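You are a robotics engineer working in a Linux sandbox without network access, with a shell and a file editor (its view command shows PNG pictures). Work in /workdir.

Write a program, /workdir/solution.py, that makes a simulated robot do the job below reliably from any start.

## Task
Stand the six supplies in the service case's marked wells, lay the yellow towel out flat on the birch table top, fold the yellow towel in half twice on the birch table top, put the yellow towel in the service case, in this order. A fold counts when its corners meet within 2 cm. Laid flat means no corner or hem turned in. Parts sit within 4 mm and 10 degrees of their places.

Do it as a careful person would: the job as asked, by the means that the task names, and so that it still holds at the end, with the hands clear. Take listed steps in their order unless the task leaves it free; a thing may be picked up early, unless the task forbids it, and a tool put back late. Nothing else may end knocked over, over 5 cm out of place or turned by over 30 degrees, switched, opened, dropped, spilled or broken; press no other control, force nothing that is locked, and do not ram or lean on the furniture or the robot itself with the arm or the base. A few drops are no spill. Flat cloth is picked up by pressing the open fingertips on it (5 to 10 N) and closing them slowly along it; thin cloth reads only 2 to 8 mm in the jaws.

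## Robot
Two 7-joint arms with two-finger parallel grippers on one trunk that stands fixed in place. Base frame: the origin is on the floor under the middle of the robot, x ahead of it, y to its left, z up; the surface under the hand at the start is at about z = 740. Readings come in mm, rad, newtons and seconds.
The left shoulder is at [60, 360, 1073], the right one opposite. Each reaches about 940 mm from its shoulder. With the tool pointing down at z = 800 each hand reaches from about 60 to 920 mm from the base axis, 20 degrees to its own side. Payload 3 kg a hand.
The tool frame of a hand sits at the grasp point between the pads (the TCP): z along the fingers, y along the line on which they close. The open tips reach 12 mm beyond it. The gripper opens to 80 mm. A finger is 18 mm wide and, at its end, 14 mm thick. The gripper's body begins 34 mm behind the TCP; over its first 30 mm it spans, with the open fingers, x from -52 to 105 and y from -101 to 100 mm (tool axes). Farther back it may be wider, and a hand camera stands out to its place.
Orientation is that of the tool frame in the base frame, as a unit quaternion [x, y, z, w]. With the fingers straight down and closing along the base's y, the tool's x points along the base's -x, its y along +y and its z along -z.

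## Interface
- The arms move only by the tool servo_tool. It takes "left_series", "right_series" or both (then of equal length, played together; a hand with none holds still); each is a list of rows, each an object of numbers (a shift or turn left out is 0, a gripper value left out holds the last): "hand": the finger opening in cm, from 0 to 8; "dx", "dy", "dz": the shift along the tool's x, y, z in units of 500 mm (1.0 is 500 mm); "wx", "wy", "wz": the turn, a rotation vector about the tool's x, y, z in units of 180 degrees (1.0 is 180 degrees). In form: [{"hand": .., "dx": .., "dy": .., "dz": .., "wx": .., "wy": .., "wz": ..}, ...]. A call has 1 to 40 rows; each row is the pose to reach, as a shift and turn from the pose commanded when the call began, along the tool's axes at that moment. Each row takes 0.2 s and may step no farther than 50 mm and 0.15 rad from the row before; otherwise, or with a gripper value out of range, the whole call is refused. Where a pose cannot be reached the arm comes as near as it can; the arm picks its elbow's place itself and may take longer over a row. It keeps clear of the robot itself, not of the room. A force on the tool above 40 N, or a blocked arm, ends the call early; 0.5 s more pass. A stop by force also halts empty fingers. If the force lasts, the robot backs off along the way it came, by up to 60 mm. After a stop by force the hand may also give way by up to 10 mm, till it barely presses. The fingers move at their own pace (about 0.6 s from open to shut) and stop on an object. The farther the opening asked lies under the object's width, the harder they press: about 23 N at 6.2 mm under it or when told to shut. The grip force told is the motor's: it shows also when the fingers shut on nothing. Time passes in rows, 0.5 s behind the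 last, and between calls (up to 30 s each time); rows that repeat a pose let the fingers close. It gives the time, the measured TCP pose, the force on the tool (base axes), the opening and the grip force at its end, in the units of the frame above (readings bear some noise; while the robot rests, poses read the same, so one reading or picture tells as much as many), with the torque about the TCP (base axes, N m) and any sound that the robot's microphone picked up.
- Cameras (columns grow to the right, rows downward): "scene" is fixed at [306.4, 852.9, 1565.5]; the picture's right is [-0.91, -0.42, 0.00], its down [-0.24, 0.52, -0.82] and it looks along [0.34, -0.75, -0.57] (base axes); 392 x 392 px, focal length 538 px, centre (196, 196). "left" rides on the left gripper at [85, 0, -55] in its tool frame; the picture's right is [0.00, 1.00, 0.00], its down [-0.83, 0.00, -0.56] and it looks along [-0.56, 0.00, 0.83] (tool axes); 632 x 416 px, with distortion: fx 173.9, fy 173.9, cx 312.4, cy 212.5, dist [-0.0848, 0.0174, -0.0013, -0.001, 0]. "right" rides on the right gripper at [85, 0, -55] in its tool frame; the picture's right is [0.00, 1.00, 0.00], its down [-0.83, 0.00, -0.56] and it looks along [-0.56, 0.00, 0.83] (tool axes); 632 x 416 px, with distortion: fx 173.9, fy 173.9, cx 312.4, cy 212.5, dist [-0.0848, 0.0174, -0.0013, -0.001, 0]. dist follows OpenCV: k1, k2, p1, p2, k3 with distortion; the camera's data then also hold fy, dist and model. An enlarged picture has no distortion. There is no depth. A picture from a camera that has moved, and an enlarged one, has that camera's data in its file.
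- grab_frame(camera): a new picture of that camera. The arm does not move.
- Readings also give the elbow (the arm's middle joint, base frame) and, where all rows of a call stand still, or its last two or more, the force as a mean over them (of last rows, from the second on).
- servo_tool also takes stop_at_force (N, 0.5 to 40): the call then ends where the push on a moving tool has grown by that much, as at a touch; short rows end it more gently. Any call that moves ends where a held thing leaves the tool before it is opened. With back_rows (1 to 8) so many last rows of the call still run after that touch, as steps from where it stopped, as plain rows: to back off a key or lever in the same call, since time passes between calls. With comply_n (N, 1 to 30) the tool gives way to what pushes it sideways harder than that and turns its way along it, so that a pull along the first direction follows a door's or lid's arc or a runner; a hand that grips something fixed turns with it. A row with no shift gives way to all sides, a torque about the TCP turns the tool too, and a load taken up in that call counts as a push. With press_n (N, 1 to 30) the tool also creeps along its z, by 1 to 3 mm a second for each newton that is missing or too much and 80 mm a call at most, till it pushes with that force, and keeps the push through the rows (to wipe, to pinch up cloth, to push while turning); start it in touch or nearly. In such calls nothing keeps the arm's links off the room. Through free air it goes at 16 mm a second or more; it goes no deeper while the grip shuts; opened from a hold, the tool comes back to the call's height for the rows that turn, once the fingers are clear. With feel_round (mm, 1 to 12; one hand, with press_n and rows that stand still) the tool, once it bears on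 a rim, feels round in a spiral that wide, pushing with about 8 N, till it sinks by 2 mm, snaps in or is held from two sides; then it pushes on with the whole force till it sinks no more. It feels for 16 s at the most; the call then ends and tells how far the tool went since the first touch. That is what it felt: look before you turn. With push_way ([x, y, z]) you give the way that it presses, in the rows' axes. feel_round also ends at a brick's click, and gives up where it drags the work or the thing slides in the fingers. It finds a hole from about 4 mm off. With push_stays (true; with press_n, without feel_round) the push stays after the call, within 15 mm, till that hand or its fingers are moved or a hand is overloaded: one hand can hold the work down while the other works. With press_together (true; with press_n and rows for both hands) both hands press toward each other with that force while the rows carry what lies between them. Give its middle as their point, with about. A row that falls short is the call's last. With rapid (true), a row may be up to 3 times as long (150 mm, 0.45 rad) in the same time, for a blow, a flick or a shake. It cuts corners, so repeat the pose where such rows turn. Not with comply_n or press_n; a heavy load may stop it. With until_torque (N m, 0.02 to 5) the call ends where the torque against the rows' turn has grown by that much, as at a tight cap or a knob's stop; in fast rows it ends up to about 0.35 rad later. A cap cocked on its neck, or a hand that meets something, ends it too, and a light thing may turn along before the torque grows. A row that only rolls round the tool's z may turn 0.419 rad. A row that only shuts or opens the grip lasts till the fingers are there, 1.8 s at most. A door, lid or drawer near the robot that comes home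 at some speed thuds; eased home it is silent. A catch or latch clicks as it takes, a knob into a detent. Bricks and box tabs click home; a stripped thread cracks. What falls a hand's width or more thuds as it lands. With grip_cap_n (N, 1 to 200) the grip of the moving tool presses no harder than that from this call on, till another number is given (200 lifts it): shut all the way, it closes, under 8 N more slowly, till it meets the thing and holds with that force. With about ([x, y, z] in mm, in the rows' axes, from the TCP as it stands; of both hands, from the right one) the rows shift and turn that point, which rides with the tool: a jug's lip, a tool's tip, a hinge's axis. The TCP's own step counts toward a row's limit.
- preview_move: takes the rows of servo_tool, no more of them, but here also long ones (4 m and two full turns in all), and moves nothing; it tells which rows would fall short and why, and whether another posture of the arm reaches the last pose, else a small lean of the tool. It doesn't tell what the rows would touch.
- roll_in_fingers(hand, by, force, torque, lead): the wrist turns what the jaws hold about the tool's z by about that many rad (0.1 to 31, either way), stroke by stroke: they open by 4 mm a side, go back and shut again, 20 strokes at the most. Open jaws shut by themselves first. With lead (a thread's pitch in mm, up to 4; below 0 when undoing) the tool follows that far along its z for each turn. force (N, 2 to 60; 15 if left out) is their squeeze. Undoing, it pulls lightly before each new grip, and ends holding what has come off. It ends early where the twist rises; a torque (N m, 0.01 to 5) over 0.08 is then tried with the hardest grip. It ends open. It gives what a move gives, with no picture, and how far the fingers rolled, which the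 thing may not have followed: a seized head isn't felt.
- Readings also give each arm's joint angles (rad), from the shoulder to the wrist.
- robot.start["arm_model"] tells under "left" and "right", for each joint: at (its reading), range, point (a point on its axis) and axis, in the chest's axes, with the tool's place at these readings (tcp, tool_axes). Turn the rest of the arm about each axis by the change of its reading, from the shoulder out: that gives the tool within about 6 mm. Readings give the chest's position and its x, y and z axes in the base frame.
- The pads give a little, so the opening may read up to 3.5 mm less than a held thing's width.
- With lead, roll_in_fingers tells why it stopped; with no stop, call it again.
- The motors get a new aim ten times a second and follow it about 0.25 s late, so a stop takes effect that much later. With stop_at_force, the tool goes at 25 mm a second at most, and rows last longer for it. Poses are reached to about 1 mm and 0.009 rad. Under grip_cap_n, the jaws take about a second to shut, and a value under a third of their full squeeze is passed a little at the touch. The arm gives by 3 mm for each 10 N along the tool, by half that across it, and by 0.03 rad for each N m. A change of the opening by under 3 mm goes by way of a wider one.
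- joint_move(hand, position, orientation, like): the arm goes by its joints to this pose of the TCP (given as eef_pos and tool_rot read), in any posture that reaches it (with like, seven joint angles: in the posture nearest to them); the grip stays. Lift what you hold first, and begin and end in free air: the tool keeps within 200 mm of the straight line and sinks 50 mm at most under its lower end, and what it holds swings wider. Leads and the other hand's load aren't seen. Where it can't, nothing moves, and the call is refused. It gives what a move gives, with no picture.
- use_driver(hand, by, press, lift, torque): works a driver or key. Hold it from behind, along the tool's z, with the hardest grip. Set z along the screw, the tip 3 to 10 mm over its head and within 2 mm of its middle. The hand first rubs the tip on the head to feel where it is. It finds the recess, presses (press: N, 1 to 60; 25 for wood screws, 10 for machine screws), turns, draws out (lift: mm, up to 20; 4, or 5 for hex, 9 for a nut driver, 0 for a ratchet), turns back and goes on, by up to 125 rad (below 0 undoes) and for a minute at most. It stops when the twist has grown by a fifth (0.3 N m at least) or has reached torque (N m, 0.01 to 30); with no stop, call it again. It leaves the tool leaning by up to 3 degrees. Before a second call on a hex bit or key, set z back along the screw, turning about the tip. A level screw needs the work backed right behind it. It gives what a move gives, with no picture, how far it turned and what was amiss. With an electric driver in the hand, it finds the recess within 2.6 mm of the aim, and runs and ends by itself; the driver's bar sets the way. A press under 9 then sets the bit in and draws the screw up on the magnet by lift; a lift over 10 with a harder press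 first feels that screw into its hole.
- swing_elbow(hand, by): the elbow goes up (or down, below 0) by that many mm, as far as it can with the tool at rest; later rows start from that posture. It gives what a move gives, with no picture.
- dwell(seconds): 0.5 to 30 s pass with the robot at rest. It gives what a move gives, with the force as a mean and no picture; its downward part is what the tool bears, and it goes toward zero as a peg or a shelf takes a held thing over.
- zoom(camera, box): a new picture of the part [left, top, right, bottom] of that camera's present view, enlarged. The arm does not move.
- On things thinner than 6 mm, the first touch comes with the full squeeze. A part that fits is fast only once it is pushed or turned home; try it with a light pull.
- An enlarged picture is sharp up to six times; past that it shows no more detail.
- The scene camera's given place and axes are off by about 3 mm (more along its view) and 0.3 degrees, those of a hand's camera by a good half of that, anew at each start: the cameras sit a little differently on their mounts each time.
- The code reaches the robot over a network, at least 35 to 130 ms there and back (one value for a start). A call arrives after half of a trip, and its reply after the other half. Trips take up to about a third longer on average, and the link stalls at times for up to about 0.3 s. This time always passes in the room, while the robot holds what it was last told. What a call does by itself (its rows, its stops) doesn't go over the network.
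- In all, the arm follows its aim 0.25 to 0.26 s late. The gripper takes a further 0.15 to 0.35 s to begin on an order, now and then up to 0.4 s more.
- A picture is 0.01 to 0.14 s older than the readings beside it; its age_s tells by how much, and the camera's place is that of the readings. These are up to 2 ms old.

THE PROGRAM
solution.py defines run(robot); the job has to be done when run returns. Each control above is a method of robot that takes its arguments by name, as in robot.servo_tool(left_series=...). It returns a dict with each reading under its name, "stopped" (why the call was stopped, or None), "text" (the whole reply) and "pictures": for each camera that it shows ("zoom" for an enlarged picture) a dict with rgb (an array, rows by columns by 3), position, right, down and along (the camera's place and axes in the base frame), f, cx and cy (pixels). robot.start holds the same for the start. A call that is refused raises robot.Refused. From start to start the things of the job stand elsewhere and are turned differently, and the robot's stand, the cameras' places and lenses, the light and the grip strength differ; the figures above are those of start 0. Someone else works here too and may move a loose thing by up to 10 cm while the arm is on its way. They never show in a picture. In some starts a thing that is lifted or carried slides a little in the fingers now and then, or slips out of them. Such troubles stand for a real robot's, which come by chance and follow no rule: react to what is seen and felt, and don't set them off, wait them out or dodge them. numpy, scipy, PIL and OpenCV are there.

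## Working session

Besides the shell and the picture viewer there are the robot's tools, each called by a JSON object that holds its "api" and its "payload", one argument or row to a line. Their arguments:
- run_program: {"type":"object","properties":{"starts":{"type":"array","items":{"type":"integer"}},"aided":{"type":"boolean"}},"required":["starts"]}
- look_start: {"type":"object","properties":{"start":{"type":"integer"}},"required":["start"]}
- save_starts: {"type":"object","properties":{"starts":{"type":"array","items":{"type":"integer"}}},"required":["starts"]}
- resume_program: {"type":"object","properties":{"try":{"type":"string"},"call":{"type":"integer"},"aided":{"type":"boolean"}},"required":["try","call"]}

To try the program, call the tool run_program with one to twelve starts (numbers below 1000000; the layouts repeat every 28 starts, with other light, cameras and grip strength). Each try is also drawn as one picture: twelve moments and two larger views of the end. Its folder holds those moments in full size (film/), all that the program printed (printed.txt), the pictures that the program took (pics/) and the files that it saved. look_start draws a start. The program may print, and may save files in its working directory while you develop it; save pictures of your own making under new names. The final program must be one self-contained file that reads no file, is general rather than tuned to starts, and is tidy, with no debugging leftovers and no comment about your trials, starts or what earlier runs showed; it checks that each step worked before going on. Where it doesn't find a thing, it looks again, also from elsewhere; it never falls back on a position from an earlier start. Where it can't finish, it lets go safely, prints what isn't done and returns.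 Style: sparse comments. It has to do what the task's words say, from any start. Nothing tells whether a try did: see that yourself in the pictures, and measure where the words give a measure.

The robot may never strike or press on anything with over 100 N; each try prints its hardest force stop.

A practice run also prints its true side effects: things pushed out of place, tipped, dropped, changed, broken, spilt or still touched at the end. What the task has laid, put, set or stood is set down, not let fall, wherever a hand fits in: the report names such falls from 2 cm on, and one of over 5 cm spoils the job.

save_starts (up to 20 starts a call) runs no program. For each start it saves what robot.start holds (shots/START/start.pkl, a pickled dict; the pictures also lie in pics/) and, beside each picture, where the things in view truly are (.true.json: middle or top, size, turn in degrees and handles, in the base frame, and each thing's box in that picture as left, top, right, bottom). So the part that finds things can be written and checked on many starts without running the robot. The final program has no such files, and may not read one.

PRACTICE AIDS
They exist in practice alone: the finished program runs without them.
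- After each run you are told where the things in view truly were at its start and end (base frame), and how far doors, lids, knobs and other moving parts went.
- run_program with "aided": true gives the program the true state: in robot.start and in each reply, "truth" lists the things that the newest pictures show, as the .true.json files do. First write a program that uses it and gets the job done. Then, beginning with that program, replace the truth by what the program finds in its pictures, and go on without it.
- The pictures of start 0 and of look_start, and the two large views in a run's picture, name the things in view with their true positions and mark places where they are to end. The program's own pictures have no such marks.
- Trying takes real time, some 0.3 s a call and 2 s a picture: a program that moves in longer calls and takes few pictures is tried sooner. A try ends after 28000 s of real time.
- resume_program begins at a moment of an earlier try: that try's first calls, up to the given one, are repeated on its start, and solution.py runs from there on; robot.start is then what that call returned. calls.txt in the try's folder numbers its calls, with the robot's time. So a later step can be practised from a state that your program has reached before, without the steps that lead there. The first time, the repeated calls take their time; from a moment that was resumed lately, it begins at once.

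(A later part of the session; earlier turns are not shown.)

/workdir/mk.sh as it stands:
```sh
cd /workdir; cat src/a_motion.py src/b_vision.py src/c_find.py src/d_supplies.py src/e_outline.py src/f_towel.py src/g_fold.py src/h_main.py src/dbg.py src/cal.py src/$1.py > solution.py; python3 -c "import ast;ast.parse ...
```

```bash
cd /workdir && cat src/a_motion.py src/dbg.py src/e20.py
```

```text
"""Packs the service case: six supplies into their wells, then the towel, spread out and folded twice."""
import itertools
from collections import namedtuple

import cv2
import numpy as np
from scipy import ndimage, optimize
from scipy.spatial.transform import Rotation as Rot

HANDS = ("left", "right")
OTHER = {"left": "right", "right": "left"}
SIDE = {"left": 1.0, "right": -1.0}
SHOULDER = {h: np.array([60.0, 360.0 * SIDE[h], 1073.0]) for h in HANDS}
UP = np.array([0.0, 0.0, 1.0])
FLIP = np.diag([-1.0, 1.0, -1.0])
TABLE = 740.0
TIP = 12.3
CRUISE = TABLE + 215
ALLOTTED = 3600


class Failed(Exception):
    pass


def vec(*parts):
    return np.hstack(parts).astype(float)


def norm(v):
    return np.linalg.norm(v, axis=-1)


def unit(v):
    v = np.asarray(v, float)
    return v / np.maximum(norm(v), 1e-9)[..., None]


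def heading(v):
    return float(np.degrees(np.arctan2(v[1], v[0])))


def toward(deg):
    return np.array([np.cos(np.radians(deg)), np.sin(np.radians(deg))])


def wrap(deg, period=360.0):
    return (deg + period / 2) % period - period / 2


def ori(yaw=0.0, pitch=0.0, roll=0.0):
    """Tool axes: fingers down, leaning by pitch toward the heading yaw; the camera is behind them."""
    return Rot.from_euler("ZYX", [yaw, -pitch, roll], degrees=True).as_matrix() @ FLIP


def angles(r):
    return Rot.from_matrix(r @ FLIP).as_euler("ZYX", degrees=True) * [1, -1, 1]


def wrist_turn(hand, p, yaw):
    """The last joint's angle for a hand at p; it works from about -200 to 110 degrees."""
    return wrap(SIDE[hand] * (yaw - heading(p[:2] - SHOULDER[hand][:2])) + 45) - 45


def stretch(hand, p, r):
    """Distance from shoulder to wrist; the straight arm measures 719 mm."""
    flange = p - 207 * r[:, 2] - SHOULDER[hand]
    return norm(flange - 88 * unit(flange - (flange @ r[:, 2]) * r[:, 2]))


def in_reach(hand, p, r):
    near = norm(p[:2] - SHOULDER[hand][:2])
    return near > 200 and 215 < stretch(hand, p, r) < 707 and -198 < wrist_turn(hand, p, angles(r)[0]) < 108


def turn_between(a, b):
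    return Rot.from_matrix(a.T @ b).as_rotvec()


def blend(a, b, t):
    return a[0] + t * (b[0] - a[0]), a[1] @ Rot.from_rotvec(t * turn_between(a[1], b[1])).as_matrix()


class Rig:
    """Moves to poses given in the base frame, on top of the robot's relative rows."""

    def __init__(self, robot):
        self.robot = robot
        self.last = robot.start
        self.aim = {h: self.pose(h) for h in HANDS}

    def pose(self, hand):
        return vec(self.last[hand + "_eef_pos"]), Rot.from_quat(self.last[hand + "_tool_rot"]).as_matrix()

    def at(self, hand):
        return self.pose(hand)[0]

    def gap(self, hand):
        return self.last[hand + "_finger_gap"]

    def lateness(self):
        """The share of the allotted time that has passed."""
        return self.last["time_s"] / ALLOTTED

    def squeeze(self, hand):
        return self.last[hand + "_grasp_force"]

    def joints(self, hand):
        return vec(self.last[hand + "_joint angles"])

    def force(self, hand):
        return vec(self.last.get(hand + "_mean force") or self.last[hand + "_wrist_force"])

    def rows(self, hand, track):
        p0, r0 = self.aim[hand]
        rows = []
        for p, r, gap in track:
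            step = vec(r0.T @ (p - p0) / 500, turn_between(r0, r) / np.pi)
            rows.append(dict(zip(("dx", "dy", "dz", "wx", "wy", "wz"), map(float, step))))
            if gap is not None:
                rows[-1]["hand"] = float(np.clip(gap / 10, 0, 8))
        return rows

    def play(self, tracks, **options):
        """Runs lists of (position, axes, opening); returns why they stopped early, or None."""
        count = max(len(t) for t in tracks.values())
        for first in range(0, count, 40):
            part = {h: t[first:first + 40] for h, t in tracks.items()}
            self.last = self.robot.servo_tool(**{h + "_series": self.rows(h, t) for h, t in part.items()}, **options)
            stopped = self.last["stopped"]
            for hand, track in part.items():
                self.follow(hand, track[-1][:2], bool(stopped) or "press_n" in options or "comply_n" in options)
            if stopped:
                return stopped
            if any(norm(self.aim[h][0] - t[-1][0]) > 9 or norm(turn_between(self.aim[h][1], t[-1][1])) > 0.019
                   for h, t in part.items()):
                break
        return None

    def follow(self, hand, aim, lost):
        p, r = self.pose(hand)
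        p = p - 0.25 * UP * self.force(hand)[2] * (abs(self.force(hand)[2]) > 2.5)
        off, twist = norm(p - aim[0]), norm(turn_between(aim[1], r))
        shift = 1.0 if lost or off > 3 else 0.25
        self.aim[hand] = (aim[0] + shift * (p - aim[0]), blend(aim, (p, r), 1.0 if twist > 0.02 else 0.2)[1])

    def path(self, ways, step=40.0, turn=0.13, hold=0, **options):
        """Moves the hands together through their waypoints (position, axes, opening); None keeps a value."""
        now = {h: self.aim[h] for h in ways}
        tracks = {h: [] for h in ways}
        for k in range(max(len(w) for w in ways.values())):
            goals = {}
            for hand, way in ways.items():
                p, r, gap = way[min(k, len(way) - 1)]
                goals[hand] = (now[hand][0] if p is None else vec(p), now[hand][1] if r is None else r, gap)
            count = int(np.ceil(max(max(norm(g[0] - now[h][0]) / step, norm(turn_between(now[h][1], g[1])) / turn, 1)
                                    for h, g in goals.items())))
            for hand, goal in goals.items():
                tracks[hand] += [(*blend(now[hand], goal, (i + 1) / count), goal[2]) for i in range(count)]
                now[hand] = goal[:2]
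        return self.play({h: t + t[-1:] * hold for h, t in tracks.items()}, **options)

    def go(self, goals, **options):
        return self.path({h: [g] for h, g in goals.items()}, **options)

    def move(self, hand, p=None, r=None, gap=None, **options):
        return self.go({hand: (p, r, gap)}, **options)

    def shift(self, hand, by, **options):
        return self.move(hand, self.aim[hand][0] + by, **options)

    def settle(self, hand, p, r):
        """Takes out what is left of the pose error."""
        for _ in range(3):
            if norm(self.at(hand) - p) < 0.4 and norm(turn_between(self.pose(hand)[1], r)) < 0.006:
                break
            self.aim[hand] = self.pose(hand)
            self.move(hand, p, r)

    def arc(self, hand, p, r, gap=None, height=CRUISE):
        """Waypoints that rise, swing about the shoulder with the wrist turning the way it can, and end above p."""
        def polar(q, axes):
            reach, (yaw, pitch, roll) = q[:2] - SHOULDER[hand][:2], angles(axes)
            return vec(norm(reach), heading(reach), max(q[2], height), wrist_turn(hand, q, yaw), pitch, roll)

        way = []
        for far, bearing, z, turn, pitch, roll in np.linspace(polar(*self.aim[hand]), polar(vec(p), r), 4):
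            q = vec(SHOULDER[hand][:2] + far * toward(bearing), z)
            way.append((q, ori(bearing + SIDE[hand] * turn, pitch, roll), gap if way else None))
        return way

    def travel(self, hand, p, r, gap=None, height=CRUISE, **options):
        for swivel in (1.2, 0):
            way = self.arc(hand, p, r, gap, height)
            stopped = self.path({hand: way}, **options)
            if not stopped and (norm(self.at(hand) - way[-1][0]) > 8 or (abs(self.joints(hand)[[2, 4]]) > [swivel, 1.6]).any()):
                self.untangle(hand, *way[-1][:2])
            if not stopped and norm(self.aim[hand][0] - p) > 2:
                stopped = self.move(hand, p, r, gap, **options)
            if stopped or abs(self.joints(hand)[2]) < 1.7:
                break
            log('  flipped', hand, wrists(self))
        return stopped

    def untangle(self, hand, p, r):
        """Goes to a pose by the joints, into the plain elbow-up posture."""
        like = [-SIDE[hand] * np.radians(heading(p - SHOULDER[hand])), 0.3, 0, 1.7, 0, 1.1,
                np.radians(wrist_turn(hand, p, angles(r)[0]))]
        try:
            self.last = self.robot.joint_move(hand=hand, position=p.tolist(), like=[float(a) for a in like],
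                                              orientation=Rot.from_matrix(r).as_quat().tolist())
        except self.robot.Refused:
            return
        self.aim[hand] = self.pose(hand)

    def park(self, hand):
        p = vec(400, 560 * SIDE[hand], TABLE + 300)
        if norm(self.at(hand) - p) > 30:
            self.travel(hand, p, ori(), 80)
            if self.joints(hand)[2] < -0.35:
                self.untangle(hand, p, ori())

    def wait(self, seconds):
        self.last = self.robot.dwell(seconds=seconds)


import time, pickle
_log = open('log.txt', 'w')
def log(*a): print(*a, file=_log, flush=True)
def thing(rep, name):
    for t in rep.get('truth', []):
        if t['name'] == name: return t
def brief(g, h):
    r = g.last
    return f"t={r['time_s']} p={r[h+'_eef_pos']} F={g.force(h)} gap={r[h+'_finger_gap']} gf={r[h+'_grasp_force']} {(r['stopped'] or '')[:90]}"
def tws(g):
    t = thing(g.last, 'yellow towel')
    return t and f"own={[[int(a) for a in k] for k in t['own_corners']]} open={t['lies_open']} top={t['top_z']} " + str({k: v for k, v in t.items() if k not in ('name', 'centre', 'corners', 'own_corners', 'lies_open', 'top_z')} or '')
def own(g): return np.array(thing(g.last, 'yellow towel')['own_corners'])
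LIMIT = [1e9]
class Spy:
    def __init__(s, robot):
        s._r = robot; s.start = robot.start; s.Refused = robot.Refused; s.n = 0; s.zooms = 0; s.all = {t['name']: t for t in robot.start.get('truth') or [] if 'centre' in t}; s.truth = robot.start.get('truth')
    def true(s, sup):
        return s.all.get({'air duster': 'air duster can', 'screen cleaner': 'screen cleaner bottle', 'swab tube': 'foam swab tube', 'thermal paste': 'thermal paste jar', 'fan oil': 'fan oil bottle', 'solder tube': 'solder coil tube'}[sup.name])
    def err(s, sup, p):
        t = s.true(sup)
        return None if t is None or p is None else (p[:2] - t['centre'][:2]).round(1).tolist()
    def __getattr__(s, name):
        f = getattr(s._r, name)
        def call(**kw):
            try: rep = f(**kw)
            except s._r.Refused as e:
                log('   REFUSED', name, e); raise
            if rep.get('time_s', 0) > LIMIT[0]: raise SystemError('limit')
            s.n += 1; s.zooms += name == 'zoom'
            s.truth = rep.get('truth') or s.truth
            for t in rep.get('truth') or []:
                if 'centre' in t: s.all[t['name']] = t
            if name not in ('zoom', 'grab_frame', 'preview_move'):
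                extra = [l for l in rep['text'].split('\n') if l and not l.startswith(('left_', 'right_', 'chest', 'time_s', 'left joints', 'right joints', 'stops so far', 'hardest press'))]
                if extra: log(f'   [{s.n}]', ' | '.join(extra)[:330])
            return rep
        return call
def proj(c, P):
    Q = (np.atleast_2d(P) - c['position']) @ np.array([c['right'], c['down'], c['along']]).T
    x, y = Q[:, 0] / Q[:, 2], Q[:, 1] / Q[:, 2]
    return np.c_[x * c['f'] + c['cx'], y * c['f'] + c['cy']]
def peek(g, h, P, yaw=0, pitch=0, dist=170, half=45):
    R = ori(yaw, pitch)
    p = vec(P) - dist * R @ [-0.563, 0, 0.826] - R @ [85, 0, -55]
    g.move(h, p, R, 80)
    g.robot.zoom(camera=h, box=[int(312 - 1.5 * half), 212 - half, int(312 + 1.5 * half), 212 + half])
def inhand(g, h, s):
    t = g.robot.true(s); p, r = g.pose(h); d = vec(t['centre']) - p; y = angles(r)[0]
    log('    inhand', round(d[:2] @ toward(y), 1), round(d[:2] @ toward(y + 90), 1), round(d[2], 1), 'tilt', t['tilt'], 'gap', g.gap(h))
def towel_truth(g): return g.robot.all['yellow towel']
def own(g): return np.array(towel_truth(g)['own_corners'])
def off(g, p):
    d = norm(own(g)[:, :2] - p[:2]); return f'c{d.argmin()}:{d.min():.0f}'
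def tws(g):
    t = towel_truth(g)
    return f"own={[[int(a) for a in k] for k in t['own_corners']]} open={t['lies_open']} top={t['top_z']} ".replace(', ', ',') + str({k: v for k, v in t.items() if k not in ('name', 'centre', 'corners', 'own_corners', 'lies_open', 'top_z', 'box')} or '')
_notes = []
def note(g, o):
    _notes.append((g.robot.zooms, o.points, towel_truth(g))); pickle.dump(_notes, open('notes.pkl', 'wb'))
    log(f'view[{g.robot.n}] t={g.last["time_s"]} area={o.area / TOWEL ** 2:.3f}', tws(g))
def begin(robot):
    robot = Spy(robot)
    g = Rig(robot); e = Eyes(g)
    g.path({h: g.arc(h, vec(350, 200 * SIDE[h], 850), ori(0, -10), 80) + [(vec(350, 200 * SIDE[h], 850), None, None)] for h in HANDS})
    for h in HANDS: e.calibrate(h)
    return robot, g, e
def case_truth(robot):
    t = [t for t in robot.start['truth'] if t['name'] == 'service case']
    return next((u['centre'] for u in t if 'centre' in u), None) or vec(t[0]['top'])[:2] + [0, 43]
def guarded(f, *a):
    import traceback
    try: return f(*a)
    except Exception: log(traceback.format_exc()[-260:])
def rel(g, tag=''):
    l, r = g.at('left'), g.at('right'); m = (l + r) / 2; u = unit(vec((l - r)[:2], 0)); K = own(g)
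    Q = (K - m) @ np.array([np.cross(u, UP), u, UP]).T
    log('   rel' + tag, str(Q.round().astype(int).tolist()).replace(' ', ''), pairs(g))
def pairs(g):
    K = own(g); return 'pairs=' + str([int(round(norm(K[a] - K[b]))) for a, b in ((0, 1), (2, 3), (1, 2), (0, 3), (0, 2), (1, 3))]).replace(' ', '')
def resume(robot):
    robot = Spy(robot); pics = {}
    for c in ('left', 'right', 'scene'):
        rep = robot.grab_frame(camera=c); pics.update(rep['pictures'])
    robot.start = dict(robot.dwell(seconds=0.5), pictures=pics, truth=rep['truth'])
    g = Rig(robot); e = Eyes(g)
    key = tuple(round(float(a)) for a in pics['scene']['position'])
    if key in CAL:
        for h, v in zip(HANDS, CAL[key]): e.offset[h], e.cast[h] = vec(v[:3]), vec(v[3:])
    else: log('no calibration', key)
    return robot, g, e, Frame(case_truth(robot), 0)
def closeup(g, hands=('right',)):
    for h in hands: g.robot.zoom(camera=h, box=[212, 195, 412, 330])
def folder(robot):
    robot, g, e, case = resume(robot)
    global table_edge
    table_edge = lambda eyes: case(-385, 0)[0]
    T = Folder(g, e, case, bench_points(case)); T.where = own(g)[:, :2].mean(0)
    return g, e, case, T
def state(g, tag, h): log(tag, g.at(h).round(), g.gap(h), str(own(g).astype(int).tolist()).replace(' ', ''), pairs(g))
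def housed(case): return np.vstack([bench_points(case)] + [supply_points(s, vec(case(s.well), FLOOR), UP) for s in SUPPLIES])
def wrists(g): return str([[int(a) for a in np.degrees(g.joints(h)[[2, 4, 5]])] for h in HANDS]).replace(' ', '')
_run = run
def run(robot):
    robot = Spy(robot); LIMIT[0] = 1400; guarded(_run, robot); log('END', robot.n)
```

```bash
cd /workdir && cp -r src src_137 && sh mk.sh e20
```

```text
(no output)
```

{"api": "run_program", "payload": {
  "starts": [37,38,62,40,45,56,58,60,61,67,69,64],
  "aided": true
}}

```text
start 37: the program ran to its end; ended at 763 s after 392 calls; force stops 1, the hardest at 40 N; side effects: none; picture: runs/138_start37/film.png
truly, at the start (base frame, mm): air duster can middle [810.0, -147.0, 789.0], turned 158.0 degrees; screen cleaner bottle middle [790.0, -53.0, 781.0], turned 132.0 degrees; foam swab tube middle [765.0, 201.0, 782.0], turned -67.0 degrees; thermal paste jar middle [778.0, 102.0, 763.0], turned 69.0 degrees; fan oil bottle middle [825.0, 153.0, 773.0], turned 11.0 degrees; solder coil tube middle [761.0, 10.0, 776.0], turned 28.0 degrees; yellow towel middle [636.0, -295.0, 765.0], its own corners [[723.0, -263.0, 755.0], [701.0, -318.0, 741.0], [591.0, -381.0, 764.0], [580.0, -182.0, 743.0]], 19% lying open; birch table top top [661.0, -35.0, 740.0], turned 90.0 degrees; service case top [621.0, -3.0, 747.0], turned 90.0 degrees; amplifier knob middle [571.0, 255.0, 749.0], turned -65.0 degrees; amplifier knob middle [627.0, 255.0, 749.0], turned -110.0 degrees; fuse cap middle [683.0, 255.0, 753.0], turned -90.0 degrees; tube shield middle [739.0, 255.0, 771.0], turned -90.0 degrees; amplifier knob middle [571.0, 315.0, 749.0], turned -130.0 degrees; amplifier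 knob middle [627.0, 315.0, 749.0], turned -30.0 degrees; service case middle [621.0, 40.0, 756.0], turned -90.0 degrees
truly, at the end (base frame, mm): air duster can middle [684.0, 159.0, 796.0], turned 177.0 degrees; screen cleaner bottle middle [624.0, 161.0, 788.0], turned 151.0 degrees; foam swab tube middle [686.0, 115.0, 789.0], turned -47.0 degrees; thermal paste jar middle [563.0, 119.0, 770.0], turned 42.0 degrees; fan oil bottle middle [564.0, 160.0, 780.0], turned -2.0 degrees; solder coil tube middle [624.0, 116.0, 783.0], turned 38.0 degrees; yellow towel middle [620.0, -7.0, 751.0], its own corners [[549.0, -81.0, 755.0], [550.0, -85.0, 750.0], [539.0, -80.0, 749.0], [538.0, -76.0, 751.0]], 26% lying open; birch table top top [661.0, -35.0, 740.0], turned 90.0 degrees; service case top [621.0, -3.0, 747.0], turned 90.0 degrees; blue t-shirt middle [506.0, -654.0, 781.0], its own corners (two of the hem, then the upper outer ends) [[370.0, -610.0, 742.0], [506.0, -636.0, 741.0], [420.0, -730.0, 743.0], [436.0, -575.0, 741.0]], the middle of its top edge [645.0, -662.0, 749.0], 13% lying open; tube amplifier chassis middle [641.0, 515.0, 799.0], turned -90.0 degrees; cartridge fuse middle [595.0, 727.0, 760.0], turned 90.0 degrees; preamp tube middle [649.0, 727.0, 782.0], turned -10.0 degrees; amplifier knob middle [571.0, 315.0, 749.0], turned -130.0 degrees; power tube middle [703.0, 727.0, 796.0], turned -125.0 degrees; pilot bulb middle [595.0, 833.0, 763.0], turned -90.0 degrees
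Done: the supplies stand in their wells and the folded towel lies in the case.

start 38: the program ran to its end; ended at 1404 s after 675 calls; force stops 0; side effects: call towel is still touched; picture: runs/138_start38/film.png
truly, at the start (base frame, mm): air duster can middle [810.0, 206.0, 789.0], turned -104.0 degrees; screen cleaner bottle middle [815.0, 270.0, 781.0], turned -107.0 degrees; foam swab tube middle [824.0, 340.0, 782.0], turned -33.0 degrees; thermal paste jar middle [803.0, 19.0, 763.0], turned -160.0 degrees; fan oil bottle middle [767.0, 270.0, 773.0], turned 89.0 degrees; solder coil tube middle [827.0, 153.0, 776.0], turned -62.0 degrees; yellow towel middle [619.0, -157.0, 762.0], its own corners [[701.0, -109.0, 749.0], [683.0, -166.0, 741.0], [624.0, -242.0, 748.0], [524.0, -62.0, 741.0]], 19% lying open; birch table top top [661.0, 115.0, 740.0], turned 90.0 degrees; service case top [621.0, 147.0, 747.0], turned 90.0 degrees; amplifier knob middle [571.0, 405.0, 749.0], turned -65.0 degrees; service case middle [621.0, 190.0, 756.0], turned -90.0 degrees; amplifier knob middle [627.0, 405.0, 749.0], turned -110.0 degrees; amplifier knob middle [571.0, 465.0, 749.0], turned -130.0 degrees; amplifier knob middle [627.0, 465.0, 749.0], turned -30.0 degrees; fuse cap middle [683.0, 405.0, 753.0], turned -90.0 degrees; tube shield middle [739.0, 405.0, 771.0], turned -90.0 degrees
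truly, at the end (base frame, mm): air duster can middle [686.0, 309.0, 796.0], turned -94.0 degrees; screen cleaner bottle middle [624.0, 310.0, 788.0], turned -97.0 degrees; foam swab tube middle [685.0, 265.0, 789.0], turned -73.0 degrees; thermal paste jar middle [562.0, 268.0, 770.0], turned -130.0 degrees; fan oil bottle middle [563.0, 309.0, 780.0], turned 89.0 degrees; solder coil tube middle [624.0, 266.0, 783.0], turned 18.0 degrees; yellow towel middle [184.0, 42.0, 856.0], its own corners [[172.0, -32.0, 789.0], [193.0, -29.0, 794.0], [188.0, -37.0, 783.0], [183.0, -33.0, 785.0]], 8% lying open; birch table top top [661.0, 115.0, 740.0], turned 90.0 degrees; service case top [621.0, 146.0, 747.0], turned 90.0 degrees

start 62: the program ran to its end; ended at 817 s after 455 calls; force stops 2, the hardest at 40 N; side effects: none; picture: runs/138_start62/film.png
truly, at the start (base frame, mm): air duster can middle [688.0, -60.0, 789.0], turned 157.0 degrees; screen cleaner bottle middle [823.0, 18.0, 781.0], turned 136.0 degrees; foam swab tube middle [757.0, 268.0, 782.0], turned -46.0 degrees; thermal paste jar middle [825.0, 129.0, 763.0], turned 147.0 degrees; fan oil bottle middle [821.0, 239.0, 773.0], turned -1.0 degrees; solder coil tube middle [776.0, 163.0, 776.0], turned -142.0 degrees; yellow towel middle [590.0, -158.0, 761.0], its own corners [[690.0, -97.0, 745.0], [655.0, -173.0, 741.0], [581.0, -259.0, 741.0], [502.0, -63.0, 745.0]], 21% lying open; birch table top top [661.0, 65.0, 740.0], turned 90.0 degrees; service case top [621.0, 97.0, 747.0], turned 90.0 degrees; amplifier knob middle [571.0, 355.0, 749.0], turned -65.0 degrees; amplifier knob middle [627.0, 355.0, 749.0], turned -110.0 degrees; service case middle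 [621.0, 140.0, 756.0], turned -90.0 degrees; amplifier knob middle [571.0, 415.0, 749.0], turned -130.0 degrees; fuse cap middle [683.0, 355.0, 753.0], turned -90.0 degrees; amplifier knob middle [627.0, 415.0, 749.0], turned -30.0 degrees; tube shield middle [739.0, 355.0, 771.0], turned -90.0 degrees
truly, at the end (base frame, mm): air duster can middle [684.0, 259.0, 796.0], turned 177.0 degrees; screen cleaner bottle middle [624.0, 261.0, 788.0], turned 152.0 degrees; foam swab tube middle [684.0, 216.0, 789.0], turned -76.0 degrees; thermal paste jar middle [562.0, 218.0, 770.0], turned 137.0 degrees; fan oil bottle middle [564.0, 259.0, 780.0], turned -9.0 degrees; solder coil tube middle [623.0, 217.0, 783.0], turned 158.0 degrees; yellow towel middle [619.0, 95.0, 751.0], its own corners [[541.0, 22.0, 749.0], [543.0, 24.0, 748.0], [543.0, 24.0, 754.0], [539.0, 23.0, 752.0]], 26% lying open; birch table top top [661.0, 65.0, 740.0], turned 90.0 degrees; service case top [621.0, 97.0, 747.0], turned 90.0 degrees; blue t-shirt middle [506.0, -554.0, 781.0], its own corners (two of the hem, then the upper outer ends) [[370.0, -510.0, 742.0], [506.0, -536.0, 741.0], [420.0, -630.0, 743.0], [436.0, -475.0, 741.0]], the middle of its top edge [645.0, -562.0, 749.0], 13% lying open; tube amplifier chassis middle [641.0, 615.0, 799.0], turned -90.0 degrees; amplifier knob middle [571.0, 415.0, 749.0], turned -130.0 degrees; amplifier knob middle [571.0, 355.0, 749.0], turned -65.0 degrees; amplifier knob middle [627.0, 415.0, 749.0], turned -30.0 degrees; amplifier knob middle [627.0, 355.0, 749.0], turned -110.0 degrees; amplifier knob middle [683.0, 415.0, 749.0], turned -80.0 degrees
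Done: the supplies stand in their wells and the folded towel lies in the case.

start 40: the program ran to its end; ended at 878 s after 468 calls; force stops 0; side effects: none; picture: runs/138_start40/film.png
truly, at the start (base frame, mm): air duster can middle [767.0, 188.0, 789.0], turned -103.0 degrees; screen cleaner bottle middle [771.0, 78.0, 781.0], turned 110.0 degrees; foam swab tube middle [794.0, 286.0, 782.0], turned -29.0 degrees; thermal paste jar middle [788.0, -18.0, 763.0], turned -153.0 degrees; fan oil bottle middle [825.0, 36.0, 773.0], turned 171.0 degrees; solder coil tube middle [828.0, 226.0, 776.0], turned -165.0 degrees; yellow towel middle [595.0, -134.0, 759.0], its own corners [[710.0, -110.0, 741.0], [666.0, -166.0, 741.0], [568.0, -229.0, 741.0], [523.0, -8.0, 741.0]], 32% lying open; birch table top top [661.0, 65.0, 740.0], turned 90.0 degrees; service case top [621.0, 97.0, 747.0], turned 90.0 degrees; service case middle [621.0, 140.0, 756.0], turned -90.0 degrees; amplifier knob middle [571.0, 355.0, 749.0], turned -65.0 degrees; amplifier knob middle [627.0, 355.0, 749.0], turned -110.0 degrees; fuse cap middle [683.0, 355.0, 753.0], turned -90.0 degrees; tube shield middle [739.0, 355.0, 771.0], turned -90.0 degrees; amplifier knob middle [571.0, 415.0, 749.0], turned -130.0 degrees; amplifier knob middle [627.0, 415.0, 749.0], turned -30.0 degrees
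truly, at the end (base frame, mm): air duster can middle [685.0, 258.0, 796.0], turned -108.0 degrees; screen cleaner bottle middle [623.0, 260.0, 788.0], turned 146.0 degrees; foam swab tube middle [684.0, 216.0, 789.0], turned -59.0 degrees; thermal paste jar middle [563.0, 217.0, 770.0], turned -93.0 degrees; fan oil bottle middle [563.0, 260.0, 780.0], turned 173.0 degrees; solder coil tube middle [624.0, 217.0, 783.0], turned -65.0 degrees; yellow towel middle [626.0, 93.0, 751.0], its own corners [[550.0, 19.0, 750.0], [553.0, 19.0, 748.0], [555.0, 19.0, 753.0], [548.0, 17.0, 751.0]], 26% lying open; birch table top top [661.0, 65.0, 740.0], turned 90.0 degrees; service case top [621.0, 97.0, 747.0], turned 90.0 degrees; blue t-shirt middle [506.0, -554.0, 781.0], its own corners (two of the hem, then the upper outer ends) [[370.0, -510.0, 742.0], [506.0, -536.0, 741.0], [420.0, -630.0, 743.0], [436.0, -475.0, 741.0]], the middle of its top edge [645.0, -562.0, 749.0], 13% lying open; tube amplifier chassis middle [641.0, 615.0, 799.0], turned -90.0 degrees; amplifier knob middle [571.0, 415.0, 749.0], turned -130.0 degrees; amplifier knob middle [571.0, 355.0, 749.0], turned -65.0 degrees; amplifier knob middle [627.0, 415.0, 749.0], turned -30.0 degrees; amplifier knob middle [627.0, 355.0, 749.0], turned -110.0 degrees; amplifier knob middle [683.0, 415.0, 749.0], turned -80.0 degrees
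Done: the supplies stand in their wells and the folded towel lies in the case.

start 45: the program ran to its end; ended at 1063 s after 513 calls; force stops 4, the hardest at 40 N; side effects: none; picture: runs/138_start45/film.png
truly, at the start (base frame, mm): air duster can middle [778.0, 57.0, 789.0], turned 130.0 degrees; screen cleaner bottle middle [764.0, -18.0, 781.0], turned 105.0 degrees; foam swab tube middle [800.0, 178.0, 782.0], turned -36.0 degrees; thermal paste jar middle [786.0, -229.0, 763.0], turned 113.0 degrees; fan oil bottle middle [784.0, 117.0, 773.0], turned -12.0 degrees; solder coil tube middle [812.0, -78.0, 776.0], turned 100.0 degrees; yellow towel middle [605.0, -268.0, 765.0], its own corners [[706.0, -285.0, 746.0], [654.0, -324.0, 741.0], [537.0, -333.0, 760.0], [593.0, -145.0, 741.0]], 20% lying open; birch table top top [661.0, -35.0, 740.0], turned 90.0 degrees; service case top [621.0, -3.0, 747.0], turned 90.0 degrees; amplifier knob middle [571.0, 255.0, 749.0], turned -65.0 degrees; amplifier knob middle [571.0, 315.0, 749.0], turned -130.0 degrees; amplifier knob middle [627.0, 255.0, 749.0], turned -110.0 degrees; amplifier knob middle [627.0, 315.0, 749.0], turned -30.0 degrees; fuse cap middle [683.0, 255.0, 753.0], turned -90.0 degrees; tube shield middle [739.0, 255.0, 771.0], turned -90.0 degrees; amplifier knob middle [683.0, 315.0, 749.0], turned -80.0 degrees
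truly, at the end (base frame, mm): air duster can middle [630.0, 182.0, 796.0], turned 141.0 degrees; screen cleaner bottle middle [568.0, 178.0, 788.0], turned 125.0 degrees; foam swab tube middle [634.0, 140.0, 789.0], turned -74.0 degrees; thermal paste jar middle [515.0, 129.0, 770.0], turned 159.0 degrees; fan oil bottle middle [509.0, 172.0, 780.0], turned -2.0 degrees; solder coil tube middle [572.0, 134.0, 783.0], turned 123.0 degrees; yellow towel middle [586.0, 7.0, 751.0], its own corners [[516.0, -75.0, 751.0], [534.0, -65.0, 753.0], [519.0, -73.0, 748.0], [517.0, -76.0, 750.0]], 26% lying open; birch table top top [661.0, -35.0, 740.0], turned 90.0 degrees; service case top [583.0, 14.0, 747.0], turned 96.0 degrees; blue t-shirt middle [506.0, -654.0, 781.0], its own corners (two of the hem, then the upper outer ends) [[370.0, -610.0, 742.0], [506.0, -636.0, 741.0], [420.0, -730.0, 743.0], [436.0, -575.0, 741.0]], the middle of its top edge [645.0, -662.0, 749.0], 13% lying open; tube amplifier chassis middle [641.0, 515.0, 799.0], turned -90.0 degrees; preamp tube middle [649.0, 727.0, 782.0], turned -10.0 degrees; amplifier knob middle [571.0, 315.0, 749.0], turned -130.0 degrees; power tube middle [703.0, 727.0, 796.0], turned -125.0 degrees; pilot bulb middle [595.0, 833.0, 763.0], turned -90.0 degrees; amplifier knob middle [627.0, 315.0, 749.0], turned -30.0 degrees
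Done: the supplies stand in their wells and the folded towel lies in the case.

start 56: the program ran to its end; ended at 969 s after 473 calls; force stops 0; side effects: none; picture: runs/138_start56/film.png
truly, at the start (base frame, mm): air duster can middle [828.0, 158.0, 789.0], turned -57.0 degrees; screen cleaner bottle middle [848.0, -76.0, 781.0], turned 119.0 degrees; foam swab tube middle [849.0, 237.0, 782.0], turned -38.0 degrees; thermal paste jar middle [776.0, -109.0, 763.0], turned -56.0 degrees; fan oil bottle middle [833.0, -10.0, 773.0], turned 117.0 degrees; solder coil tube middle [869.0, 48.0, 776.0], turned 113.0 degrees; yellow towel middle [671.0, -216.0, 762.0], its own corners [[778.0, -179.0, 751.0], [730.0, -235.0, 741.0], [643.0, -309.0, 751.0], [615.0, -113.0, 741.0]], 19% lying open; birch table top top [711.0, 15.0, 740.0], turned 90.0 degrees; service case top [671.0, 47.0, 747.0], turned 90.0 degrees; amplifier knob middle [621.0, 305.0, 749.0], turned -65.0 degrees; amplifier knob middle [677.0, 305.0, 749.0], turned -110.0 degrees; amplifier knob middle [621.0, 365.0, 749.0], turned -130.0 degrees; amplifier knob middle [677.0, 365.0, 749.0], turned -30.0 degrees; fuse cap middle [733.0, 305.0, 753.0], turned -90.0 degrees; tube shield middle [789.0, 305.0, 771.0], turned -90.0 degrees; amplifier knob middle [733.0, 365.0, 749.0], turned -80.0 degrees
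truly, at the end (base frame, mm): air duster can middle [736.0, 207.0, 796.0], turned -57.0 degrees; screen cleaner bottle middle [673.0, 211.0, 788.0], turned 139.0 degrees; foam swab tube middle [735.0, 166.0, 789.0], turned 42.0 degrees; thermal paste jar middle [612.0, 169.0, 770.0], turned -35.0 degrees; fan oil bottle middle [612.0, 211.0, 780.0], turned 166.0 degrees; solder coil tube middle [672.0, 166.0, 783.0], turned -147.0 degrees; yellow towel middle [669.0, 45.0, 751.0], its own corners [[593.0, -26.0, 751.0], [588.0, -24.0, 750.0], [590.0, -28.0, 749.0], [593.0, -29.0, 748.0]], 26% lying open; birch table top top [711.0, 15.0, 740.0], turned 90.0 degrees; service case top [671.0, 47.0, 747.0], turned 90.0 degrees; blue t-shirt middle [556.0, -604.0, 781.0], its own corners (two of the hem, then the upper outer ends) [[420.0, -560.0, 742.0], [556.0, -586.0, 741.0], [470.0, -680.0, 743.0], [486.0, -525.0, 741.0]], the middle of its top edge [695.0, -612.0, 749.0], 13% lying open; tube amplifier chassis middle [691.0, 565.0, 799.0], turned -90.0 degrees; amplifier knob middle [621.0, 365.0, 749.0], turned -130.0 degrees; amplifier knob middle [621.0, 305.0, 749.0], turned -65.0 degrees; amplifier knob middle [677.0, 365.0, 749.0], turned -30.0 degrees
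Done: the supplies stand in their wells and the folded towel lies in the case.

start 58: the program ran to its end; ended at 723 s after 394 calls; force stops 0; side effects: none; picture: runs/138_start58/film.png
truly, at the start (base frame, mm): air duster can middle [805.0, 205.0, 789.0], turned -64.0 degrees; screen cleaner bottle middle [754.0, 69.0, 781.0], turned 169.0 degrees; foam swab tube middle [799.0, 270.0, 782.0], turned -26.0 degrees; thermal paste jar middle [711.0, -44.0, 763.0], turned -108.0 degrees; fan oil bottle middle [814.0, 135.0, 773.0], turned -86.0 degrees; solder coil tube middle [792.0, 16.0, 776.0], turned -65.0 degrees; yellow towel middle [572.0, -133.0, 759.0], its own corners [[688.0, -130.0, 744.0], [641.0, -169.0, 741.0], [538.0, -218.0, 741.0], [514.0, -4.0, 741.0]], 29% lying open; birch table top top [661.0, 65.0, 740.0], turned 90.0 degrees; service case top [621.0, 97.0, 747.0], turned 90.0 degrees; service case middle [621.0, 140.0, 756.0], turned -90.0 degrees; amplifier knob middle [571.0, 355.0, 749.0], turned -65.0 degrees; amplifier knob middle [627.0, 355.0, 749.0], turned -110.0 degrees; fuse cap middle [683.0, 355.0, 753.0], turned -90.0 degrees; amplifier knob middle [571.0, 415.0, 749.0], turned -130.0 degrees; amplifier knob middle [627.0, 415.0, 749.0], turned -30.0 degrees; tube shield middle [739.0, 355.0, 771.0], turned -90.0 degrees
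truly, at the end (base frame, mm): air duster can middle [685.0, 258.0, 796.0], turned -65.0 degrees; screen cleaner bottle middle [624.0, 260.0, 788.0], turned 179.0 degrees; foam swab tube middle [685.0, 215.0, 789.0], turned -56.0 degrees; thermal paste jar middle [563.0, 217.0, 770.0], turned -88.0 degrees; fan oil bottle middle [562.0, 260.0, 780.0], turned -87.0 degrees; solder coil tube middle [624.0, 216.0, 783.0], turned 55.0 degrees; yellow towel middle [623.0, 87.0, 753.0], its own corners [[562.0, 5.0, 752.0], [572.0, 16.0, 782.0], [553.0, 7.0, 750.0], [555.0, 9.0, 749.0]], 24% lying open; birch table top top [661.0, 65.0, 740.0], turned 90.0 degrees; service case top [621.0, 97.0, 747.0], turned 90.0 degrees; blue t-shirt middle [506.0, -554.0, 781.0], its own corners (two of the hem, then the upper outer ends) [[370.0, -510.0, 742.0], [506.0, -536.0, 741.0], [420.0, -630.0, 743.0], [436.0, -475.0, 741.0]], the middle of its top edge [645.0, -562.0, 749.0], 13% lying open; tube amplifier chassis middle [641.0, 615.0, 799.0], turned -90.0 degrees; amplifier knob middle [571.0, 415.0, 749.0], turned -130.0 degrees; amplifier knob middle [571.0, 355.0, 749.0], turned -65.0 degrees; amplifier knob middle [627.0, 415.0, 749.0], turned -30.0 degrees; amplifier knob middle [627.0, 355.0, 749.0], turned -110.0 degrees; amplifier knob middle [683.0, 415.0, 749.0], turned -80.0 degrees
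Done: the supplies stand in their wells and the folded towel lies in the case.

start 60: the program ran to its end; ended at 918 s after 469 calls; force stops 0; side effects: none; picture: runs/138_start60/film.png
truly, at the start (base frame, mm): air duster can middle [796.0, -143.0, 789.0], turned 12.0 degrees; screen cleaner bottle middle [811.0, 134.0, 781.0], turned -53.0 degrees; foam swab tube middle [826.0, 222.0, 782.0], turned -25.0 degrees; thermal paste jar middle [760.0, 75.0, 763.0], turned -78.0 degrees; fan oil bottle middle [777.0, 15.0, 773.0], turned 127.0 degrees; solder coil tube middle [784.0, -43.0, 776.0], turned 68.0 degrees; yellow towel middle [615.0, -237.0, 760.0], its own corners [[726.0, -203.0, 745.0], [685.0, -253.0, 741.0], [579.0, -325.0, 741.0], [537.0, -125.0, 759.0]], 25% lying open; birch table top top [661.0, 15.0, 740.0], turned 90.0 degrees; service case top [621.0, 47.0, 747.0], turned 90.0 degrees; service case middle [621.0, 90.0, 756.0], turned -90.0 degrees; tube shield middle [739.0, 305.0, 771.0], turned -90.0 degrees; fuse cap middle [683.0, 305.0, 753.0], turned -90.0 degrees; amplifier knob middle [627.0, 305.0, 749.0], turned -110.0 degrees; amplifier knob middle [571.0, 305.0, 749.0], turned -65.0 degrees; tube shield middle [795.0, 305.0, 771.0], turned -90.0 degrees; amplifier knob middle [627.0, 365.0, 749.0], turned -30.0 degrees
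truly, at the end (base frame, mm): air duster can middle [685.0, 208.0, 796.0], turned 1.0 degrees; screen cleaner bottle middle [624.0, 209.0, 788.0], turned -43.0 degrees; foam swab tube middle [684.0, 165.0, 789.0], turned -55.0 degrees; thermal paste jar middle [563.0, 168.0, 770.0], turned -67.0 degrees; fan oil bottle middle [564.0, 209.0, 780.0], turned 108.0 degrees; solder coil tube middle [622.0, 165.0, 783.0], turned 88.0 degrees; yellow towel middle [623.0, 42.0, 751.0], its own corners [[548.0, -33.0, 752.0], [548.0, -32.0, 750.0], [550.0, -33.0, 748.0], [549.0, -31.0, 754.0]], 25% lying open; birch table top top [661.0, 15.0, 740.0], turned 90.0 degrees; service case top [621.0, 47.0, 747.0], turned 90.0 degrees; blue t-shirt middle [506.0, -604.0, 781.0], its own corners (two of the hem, then the upper outer ends) [[370.0, -560.0, 742.0], [506.0, -586.0, 741.0], [420.0, -680.0, 743.0], [436.0, -525.0, 741.0]], the middle of its top edge [645.0, -612.0, 749.0], 13% lying open; tube amplifier chassis middle [641.0, 565.0, 799.0], turned -90.0 degrees; amplifier knob middle [571.0, 365.0, 749.0], turned -130.0 degrees; amplifier knob middle [627.0, 365.0, 749.0], turned -30.0 degrees; preamp tube middle [649.0, 777.0, 782.0], turned -10.0 degrees; amplifier knob middle [571.0, 305.0, 749.0], turned -65.0 degrees; power tube middle [703.0, 777.0, 796.0], turned -125.0 degrees
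Done: the supplies stand in their wells and the folded towel lies in the case.

start 61: the program ran to its end; ended at 1245 s after 619 calls; force stops 2, the hardest at 41 N; side effects: call case tipped; picture: runs/138_start61/film.png
truly, at the start (base frame, mm): air duster can middle [768.0, 193.0, 789.0], turned -88.0 degrees; screen cleaner bottle middle [824.0, -55.0, 781.0], turned 99.0 degrees; foam swab tube middle [828.0, 240.0, 782.0], turned -68.0 degrees; thermal paste jar middle [830.0, 113.0, 763.0], turned -44.0 degrees; fan oil bottle middle [823.0, 173.0, 773.0], turned 134.0 degrees; solder coil tube middle [769.0, -113.0, 776.0], turned -102.0 degrees; yellow towel middle [572.0, -147.0, 760.0], its own corners [[691.0, -151.0, 744.0], [638.0, -194.0, 741.0], [530.0, -226.0, 741.0], [559.0, -28.0, 741.0]], 30% lying open; birch table top top [661.0, 65.0, 740.0], turned 90.0 degrees; service case top [621.0, 97.0, 747.0], turned 90.0 degrees; service case middle [621.0, 140.0, 756.0], turned -90.0 degrees; amplifier knob middle [571.0, 355.0, 749.0], turned -65.0 degrees; amplifier knob middle [627.0, 355.0, 749.0], turned -110.0 degrees; amplifier knob middle [571.0, 415.0, 749.0], turned -130.0 degrees; fuse cap middle [683.0, 355.0, 753.0], turned -90.0 degrees; amplifier knob middle [627.0, 415.0, 749.0], turned -30.0 degrees; tube shield middle [739.0, 355.0, 771.0], turned -90.0 degrees
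truly, at the end (base frame, mm): air duster can middle [628.0, 53.0, 787.0], turned 49.0 degrees; screen cleaner bottle middle [568.0, 49.0, 755.0], turned 135.0 degrees; foam swab tube middle [658.0, 94.0, 750.0], turned -34.0 degrees; thermal paste jar middle [740.0, 343.0, 753.0], turned 29.0 degrees; fan oil bottle middle [540.0, 127.0, 752.0], turned -47.0 degrees; solder coil tube middle [614.0, 68.0, 749.0], turned -36.0 degrees; yellow towel middle [371.0, 43.0, 744.0], its own corners [[303.0, -34.0, 741.0], [302.0, -29.0, 757.0], [296.0, -33.0, 745.0], [295.0, -31.0, 743.0]], 26% lying open; birch table top top [661.0, 65.0, 740.0], turned 90.0 degrees; service case top [649.0, 235.0, 805.0], turned -124.0 degrees; blue t-shirt middle [506.0, -554.0, 781.0], its own corners (two of the hem, then the upper outer ends) [[370.0, -510.0, 742.0], [506.0, -536.0, 741.0], [420.0, -630.0, 743.0], [436.0, -475.0, 741.0]], the middle of its top edge [645.0, -562.0, 749.0], 13% lying open; tube amplifier chassis middle [641.0, 615.0, 799.0], turned -90.0 degrees; amplifier knob middle [571.0, 415.0, 749.0], turned -130.0 degrees; amplifier knob middle [571.0, 355.0, 749.0], turned -65.0 degrees; amplifier knob middle [627.0, 415.0, 749.0], turned -30.0 degrees; amplifier knob middle [641.0, 375.0, 749.0], turned -117.0 degrees; amplifier knob middle [683.0, 415.0, 749.0], turned -80.0 degrees
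Not done: laying the towel flat, folding it twice and putting it in the case (the service case was not found).

start 67: the program ran to its end; ended at 273 s after 174 calls; force stops 0; side effects: none; picture: runs/138_start67/film.png
truly, at the start (base frame, mm): air duster can middle [777.0, 207.0, 789.0], turned 173.0 degrees; screen cleaner bottle middle [828.0, 16.0, 781.0], turned 128.0 degrees; foam swab tube middle [819.0, 292.0, 782.0], turned -9.0 degrees; thermal paste jar middle [821.0, -70.0, 763.0], turned -31.0 degrees; fan oil bottle middle [753.0, 97.0, 773.0], turned 81.0 degrees; solder coil tube middle [834.0, 91.0, 776.0], turned 112.0 degrees; yellow towel middle [610.0, -200.0, 761.0], its own corners [[722.0, -206.0, 745.0], [670.0, -237.0, 741.0], [575.0, -278.0, 741.0], [573.0, -77.0, 742.0]], 27% lying open; birch table top top [661.0, 65.0, 740.0], turned 90.0 degrees; service case top [621.0, 97.0, 747.0], turned 90.0 degrees; service case middle [621.0, 140.0, 756.0], turned -90.0 degrees; amplifier knob middle [571.0, 355.0, 749.0], turned -65.0 degrees; amplifier knob middle [627.0, 355.0, 749.0], turned -110.0 degrees; fuse cap middle [683.0, 355.0, 753.0], turned -90.0 degrees; amplifier knob middle [571.0, 415.0, 749.0], turned -130.0 degrees; tube shield middle [739.0, 355.0, 771.0], turned -90.0 degrees; amplifier knob middle [627.0, 415.0, 749.0], turned -30.0 degrees
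truly, at the end (base frame, mm): air duster can middle [684.0, 259.0, 796.0], turned 173.0 degrees; screen cleaner bottle middle [855.0, 70.0, 755.0], turned 168.0 degrees; foam swab tube middle [685.0, 216.0, 789.0], turned -39.0 degrees; thermal paste jar middle [563.0, 219.0, 770.0], turned 19.0 degrees; fan oil bottle middle [564.0, 260.0, 780.0], turned 84.0 degrees; solder coil tube middle [623.0, 216.0, 783.0], turned 142.0 degrees; yellow towel middle [610.0, -200.0, 761.0], its own corners [[722.0, -206.0, 745.0], [670.0, -237.0, 741.0], [575.0, -278.0, 741.0], [573.0, -77.0, 742.0]], 27% lying open; birch table top top [661.0, 65.0, 740.0], turned 90.0 degrees; service case top [621.0, 97.0, 747.0], turned 90.0 degrees; blue t-shirt middle [506.0, -554.0, 781.0], its own corners (two of the hem, then the upper outer ends) [[370.0, -510.0, 742.0], [506.0, -536.0, 741.0], [420.0, -630.0, 743.0], [436.0, -475.0, 741.0]], the middle of its top edge [645.0, -562.0, 749.0], 13% lying open; tube amplifier chassis middle [641.0, 615.0, 799.0], turned -90.0 degrees; amplifier knob middle [571.0, 415.0, 749.0], turned -130.0 degrees; amplifier knob middle [571.0, 355.0, 749.0], turned -65.0 degrees; amplifier knob middle [627.0, 415.0, 749.0], turned -30.0 degrees; amplifier knob middle [627.0, 355.0, 749.0], turned -110.0 degrees; amplifier knob middle [683.0, 415.0, 749.0], turned -80.0 degrees
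Not done: standing the supplies in their wells; laying the towel flat, folding it twice and putting it in the case (not in their wells: screen cleaner).

start 69: the program ran to its end; ended at 1405 s after 670 calls; force stops 5, the hardest at 40 N; side effects: call towel is still touched; picture: runs/138_start69/film.png
truly, at the start (base frame, mm): air duster can middle [817.0, 109.0, 789.0], turned -55.0 degrees; screen cleaner bottle middle [718.0, -50.0, 781.0], turned 1.0 degrees; foam swab tube middle [803.0, 169.0, 782.0], turned -49.0 degrees; thermal paste jar middle [782.0, 25.0, 763.0], turned 114.0 degrees; fan oil bottle middle [798.0, 216.0, 773.0], turned -1.0 degrees; solder coil tube middle [854.0, -91.0, 776.0], turned 20.0 degrees; yellow towel middle [617.0, -233.0, 761.0], its own corners [[719.0, -179.0, 749.0], [690.0, -231.0, 741.0], [634.0, -310.0, 742.0], [524.0, -131.0, 749.0]], 25% lying open; birch table top top [661.0, 65.0, 740.0], turned 90.0 degrees; service case top [621.0, 97.0, 747.0], turned 90.0 degrees; service case middle [621.0, 140.0, 756.0], turned -90.0 degrees; tube shield middle [739.0, 355.0, 771.0], turned -90.0 degrees; fuse cap middle [683.0, 355.0, 753.0], turned -90.0 degrees; amplifier knob middle [627.0, 355.0, 749.0], turned -110.0 degrees; amplifier knob middle [571.0, 355.0, 749.0], turned -65.0 degrees; tube shield middle [795.0, 355.0, 771.0], turned -90.0 degrees; amplifier knob middle [627.0, 415.0, 749.0], turned -30.0 degrees
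truly, at the end (base frame, mm): air duster can middle [685.0, 258.0, 796.0], turned -65.0 degrees; screen cleaner bottle middle [623.0, 262.0, 788.0], turned 21.0 degrees; foam swab tube middle [684.0, 217.0, 789.0], turned -79.0 degrees; thermal paste jar middle [563.0, 220.0, 770.0], turned 141.0 degrees; fan oil bottle middle [562.0, 262.0, 780.0], turned -8.0 degrees; solder coil tube middle [622.0, 218.0, 783.0], turned 80.0 degrees; yellow towel middle [468.0, -200.0, 752.0], its own corners [[590.0, -38.0, 774.0], [589.0, -356.0, 778.0], [318.0, -359.0, 743.0], [319.0, -56.0, 741.0]], 85% lying open; birch table top top [661.0, 65.0, 740.0], turned 90.0 degrees; service case top [620.0, 98.0, 747.0], turned 90.0 degrees; blue t-shirt middle [506.0, -554.0, 781.0], its own corners (two of the hem, then the upper outer ends) [[370.0, -510.0, 742.0], [506.0, -536.0, 741.0], [420.0, -630.0, 743.0], [436.0, -475.0, 741.0]], the middle of its top edge [645.0, -562.0, 749.0], 13% lying open; service case middle [620.0, 141.0, 756.0], turned -90.0 degrees; amplifier knob middle [571.0, 355.0, 749.0], turned -65.0 degrees; amplifier knob middle [627.0, 355.0, 749.0], turned -110.0 degrees; fuse cap middle [683.0, 355.0, 753.0], turned -90.0 degrees; tube shield middle [739.0, 355.0, 771.0], turned -90.0 degrees; service kit leaflet middle [963.0, 172.0, 873.0], turned -91.0 degrees

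start 64: the program ran to its end; ended at 1403 s after 668 calls; force stops 5, the hardest at 40 N; side effects: none; picture: runs/138_start64/film.png
truly, at the start (base frame, mm): air duster can middle [810.0, 54.0, 789.0], turned 121.0 degrees; screen cleaner bottle middle [812.0, -43.0, 781.0], turned -49.0 degrees; foam swab tube middle [795.0, 178.0, 782.0], turned -23.0 degrees; thermal paste jar middle [771.0, -136.0, 763.0], turned 17.0 degrees; fan oil bottle middle [785.0, 131.0, 773.0], turned 80.0 degrees; solder coil tube middle [753.0, 70.0, 776.0], turned 121.0 degrees; yellow towel middle [586.0, -249.0, 760.0], its own corners [[697.0, -229.0, 744.0], [661.0, -278.0, 741.0], [558.0, -337.0, 741.0], [509.0, -128.0, 744.0]], 24% lying open; birch table top top [661.0, -35.0, 740.0], turned 90.0 degrees; service case top [621.0, -3.0, 747.0], turned 90.0 degrees; tube shield middle [739.0, 255.0, 771.0], turned -90.0 degrees; fuse cap middle [683.0, 255.0, 753.0], turned -90.0 degrees; amplifier knob middle [627.0, 255.0, 749.0], turned -110.0 degrees; amplifier knob middle [571.0, 255.0, 749.0], turned -65.0 degrees; amplifier knob middle [627.0, 315.0, 749.0], turned -30.0 degrees; tube shield middle [795.0, 255.0, 771.0], turned -90.0 degrees; amplifier knob middle [683.0, 315.0, 749.0], turned -80.0 degrees
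truly, at the end (base frame, mm): air duster can middle [684.0, 158.0, 796.0], turned 121.0 degrees; screen cleaner bottle middle [622.0, 161.0, 788.0], turned -29.0 degrees; foam swab tube middle [684.0, 115.0, 789.0], turned -43.0 degrees; thermal paste jar middle [562.0, 119.0, 770.0], turned 36.0 degrees; fan oil bottle middle [564.0, 159.0, 780.0], turned 80.0 degrees; solder coil tube middle [622.0, 115.0, 783.0], turned 91.0 degrees; yellow towel middle [455.0, -265.0, 743.0], its own corners [[588.0, -106.0, 747.0], [315.0, -156.0, 749.0], [331.0, -449.0, 741.0], [638.0, -389.0, 741.0]], 94% lying open; birch table top top [661.0, -35.0, 740.0], turned 90.0 degrees; service case top [621.0, -3.0, 747.0], turned 90.0 degrees; tube amplifier chassis middle [641.0, 515.0, 799.0], turned -90.0 degrees; cartridge fuse middle [595.0, 727.0, 760.0], turned 90.0 degrees; service case middle [621.0, 40.0, 756.0], turned -90.0 degrees; preamp tube middle [649.0, 727.0, 782.0], turned -10.0 degrees; amplifier knob middle [571.0, 315.0, 749.0], turned -130.0 degrees; power tube middle [703.0, 727.0, 796.0], turned -125.0 degrees; pilot bulb middle [595.0, 833.0, 763.0], turned -90.0 degrees
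```

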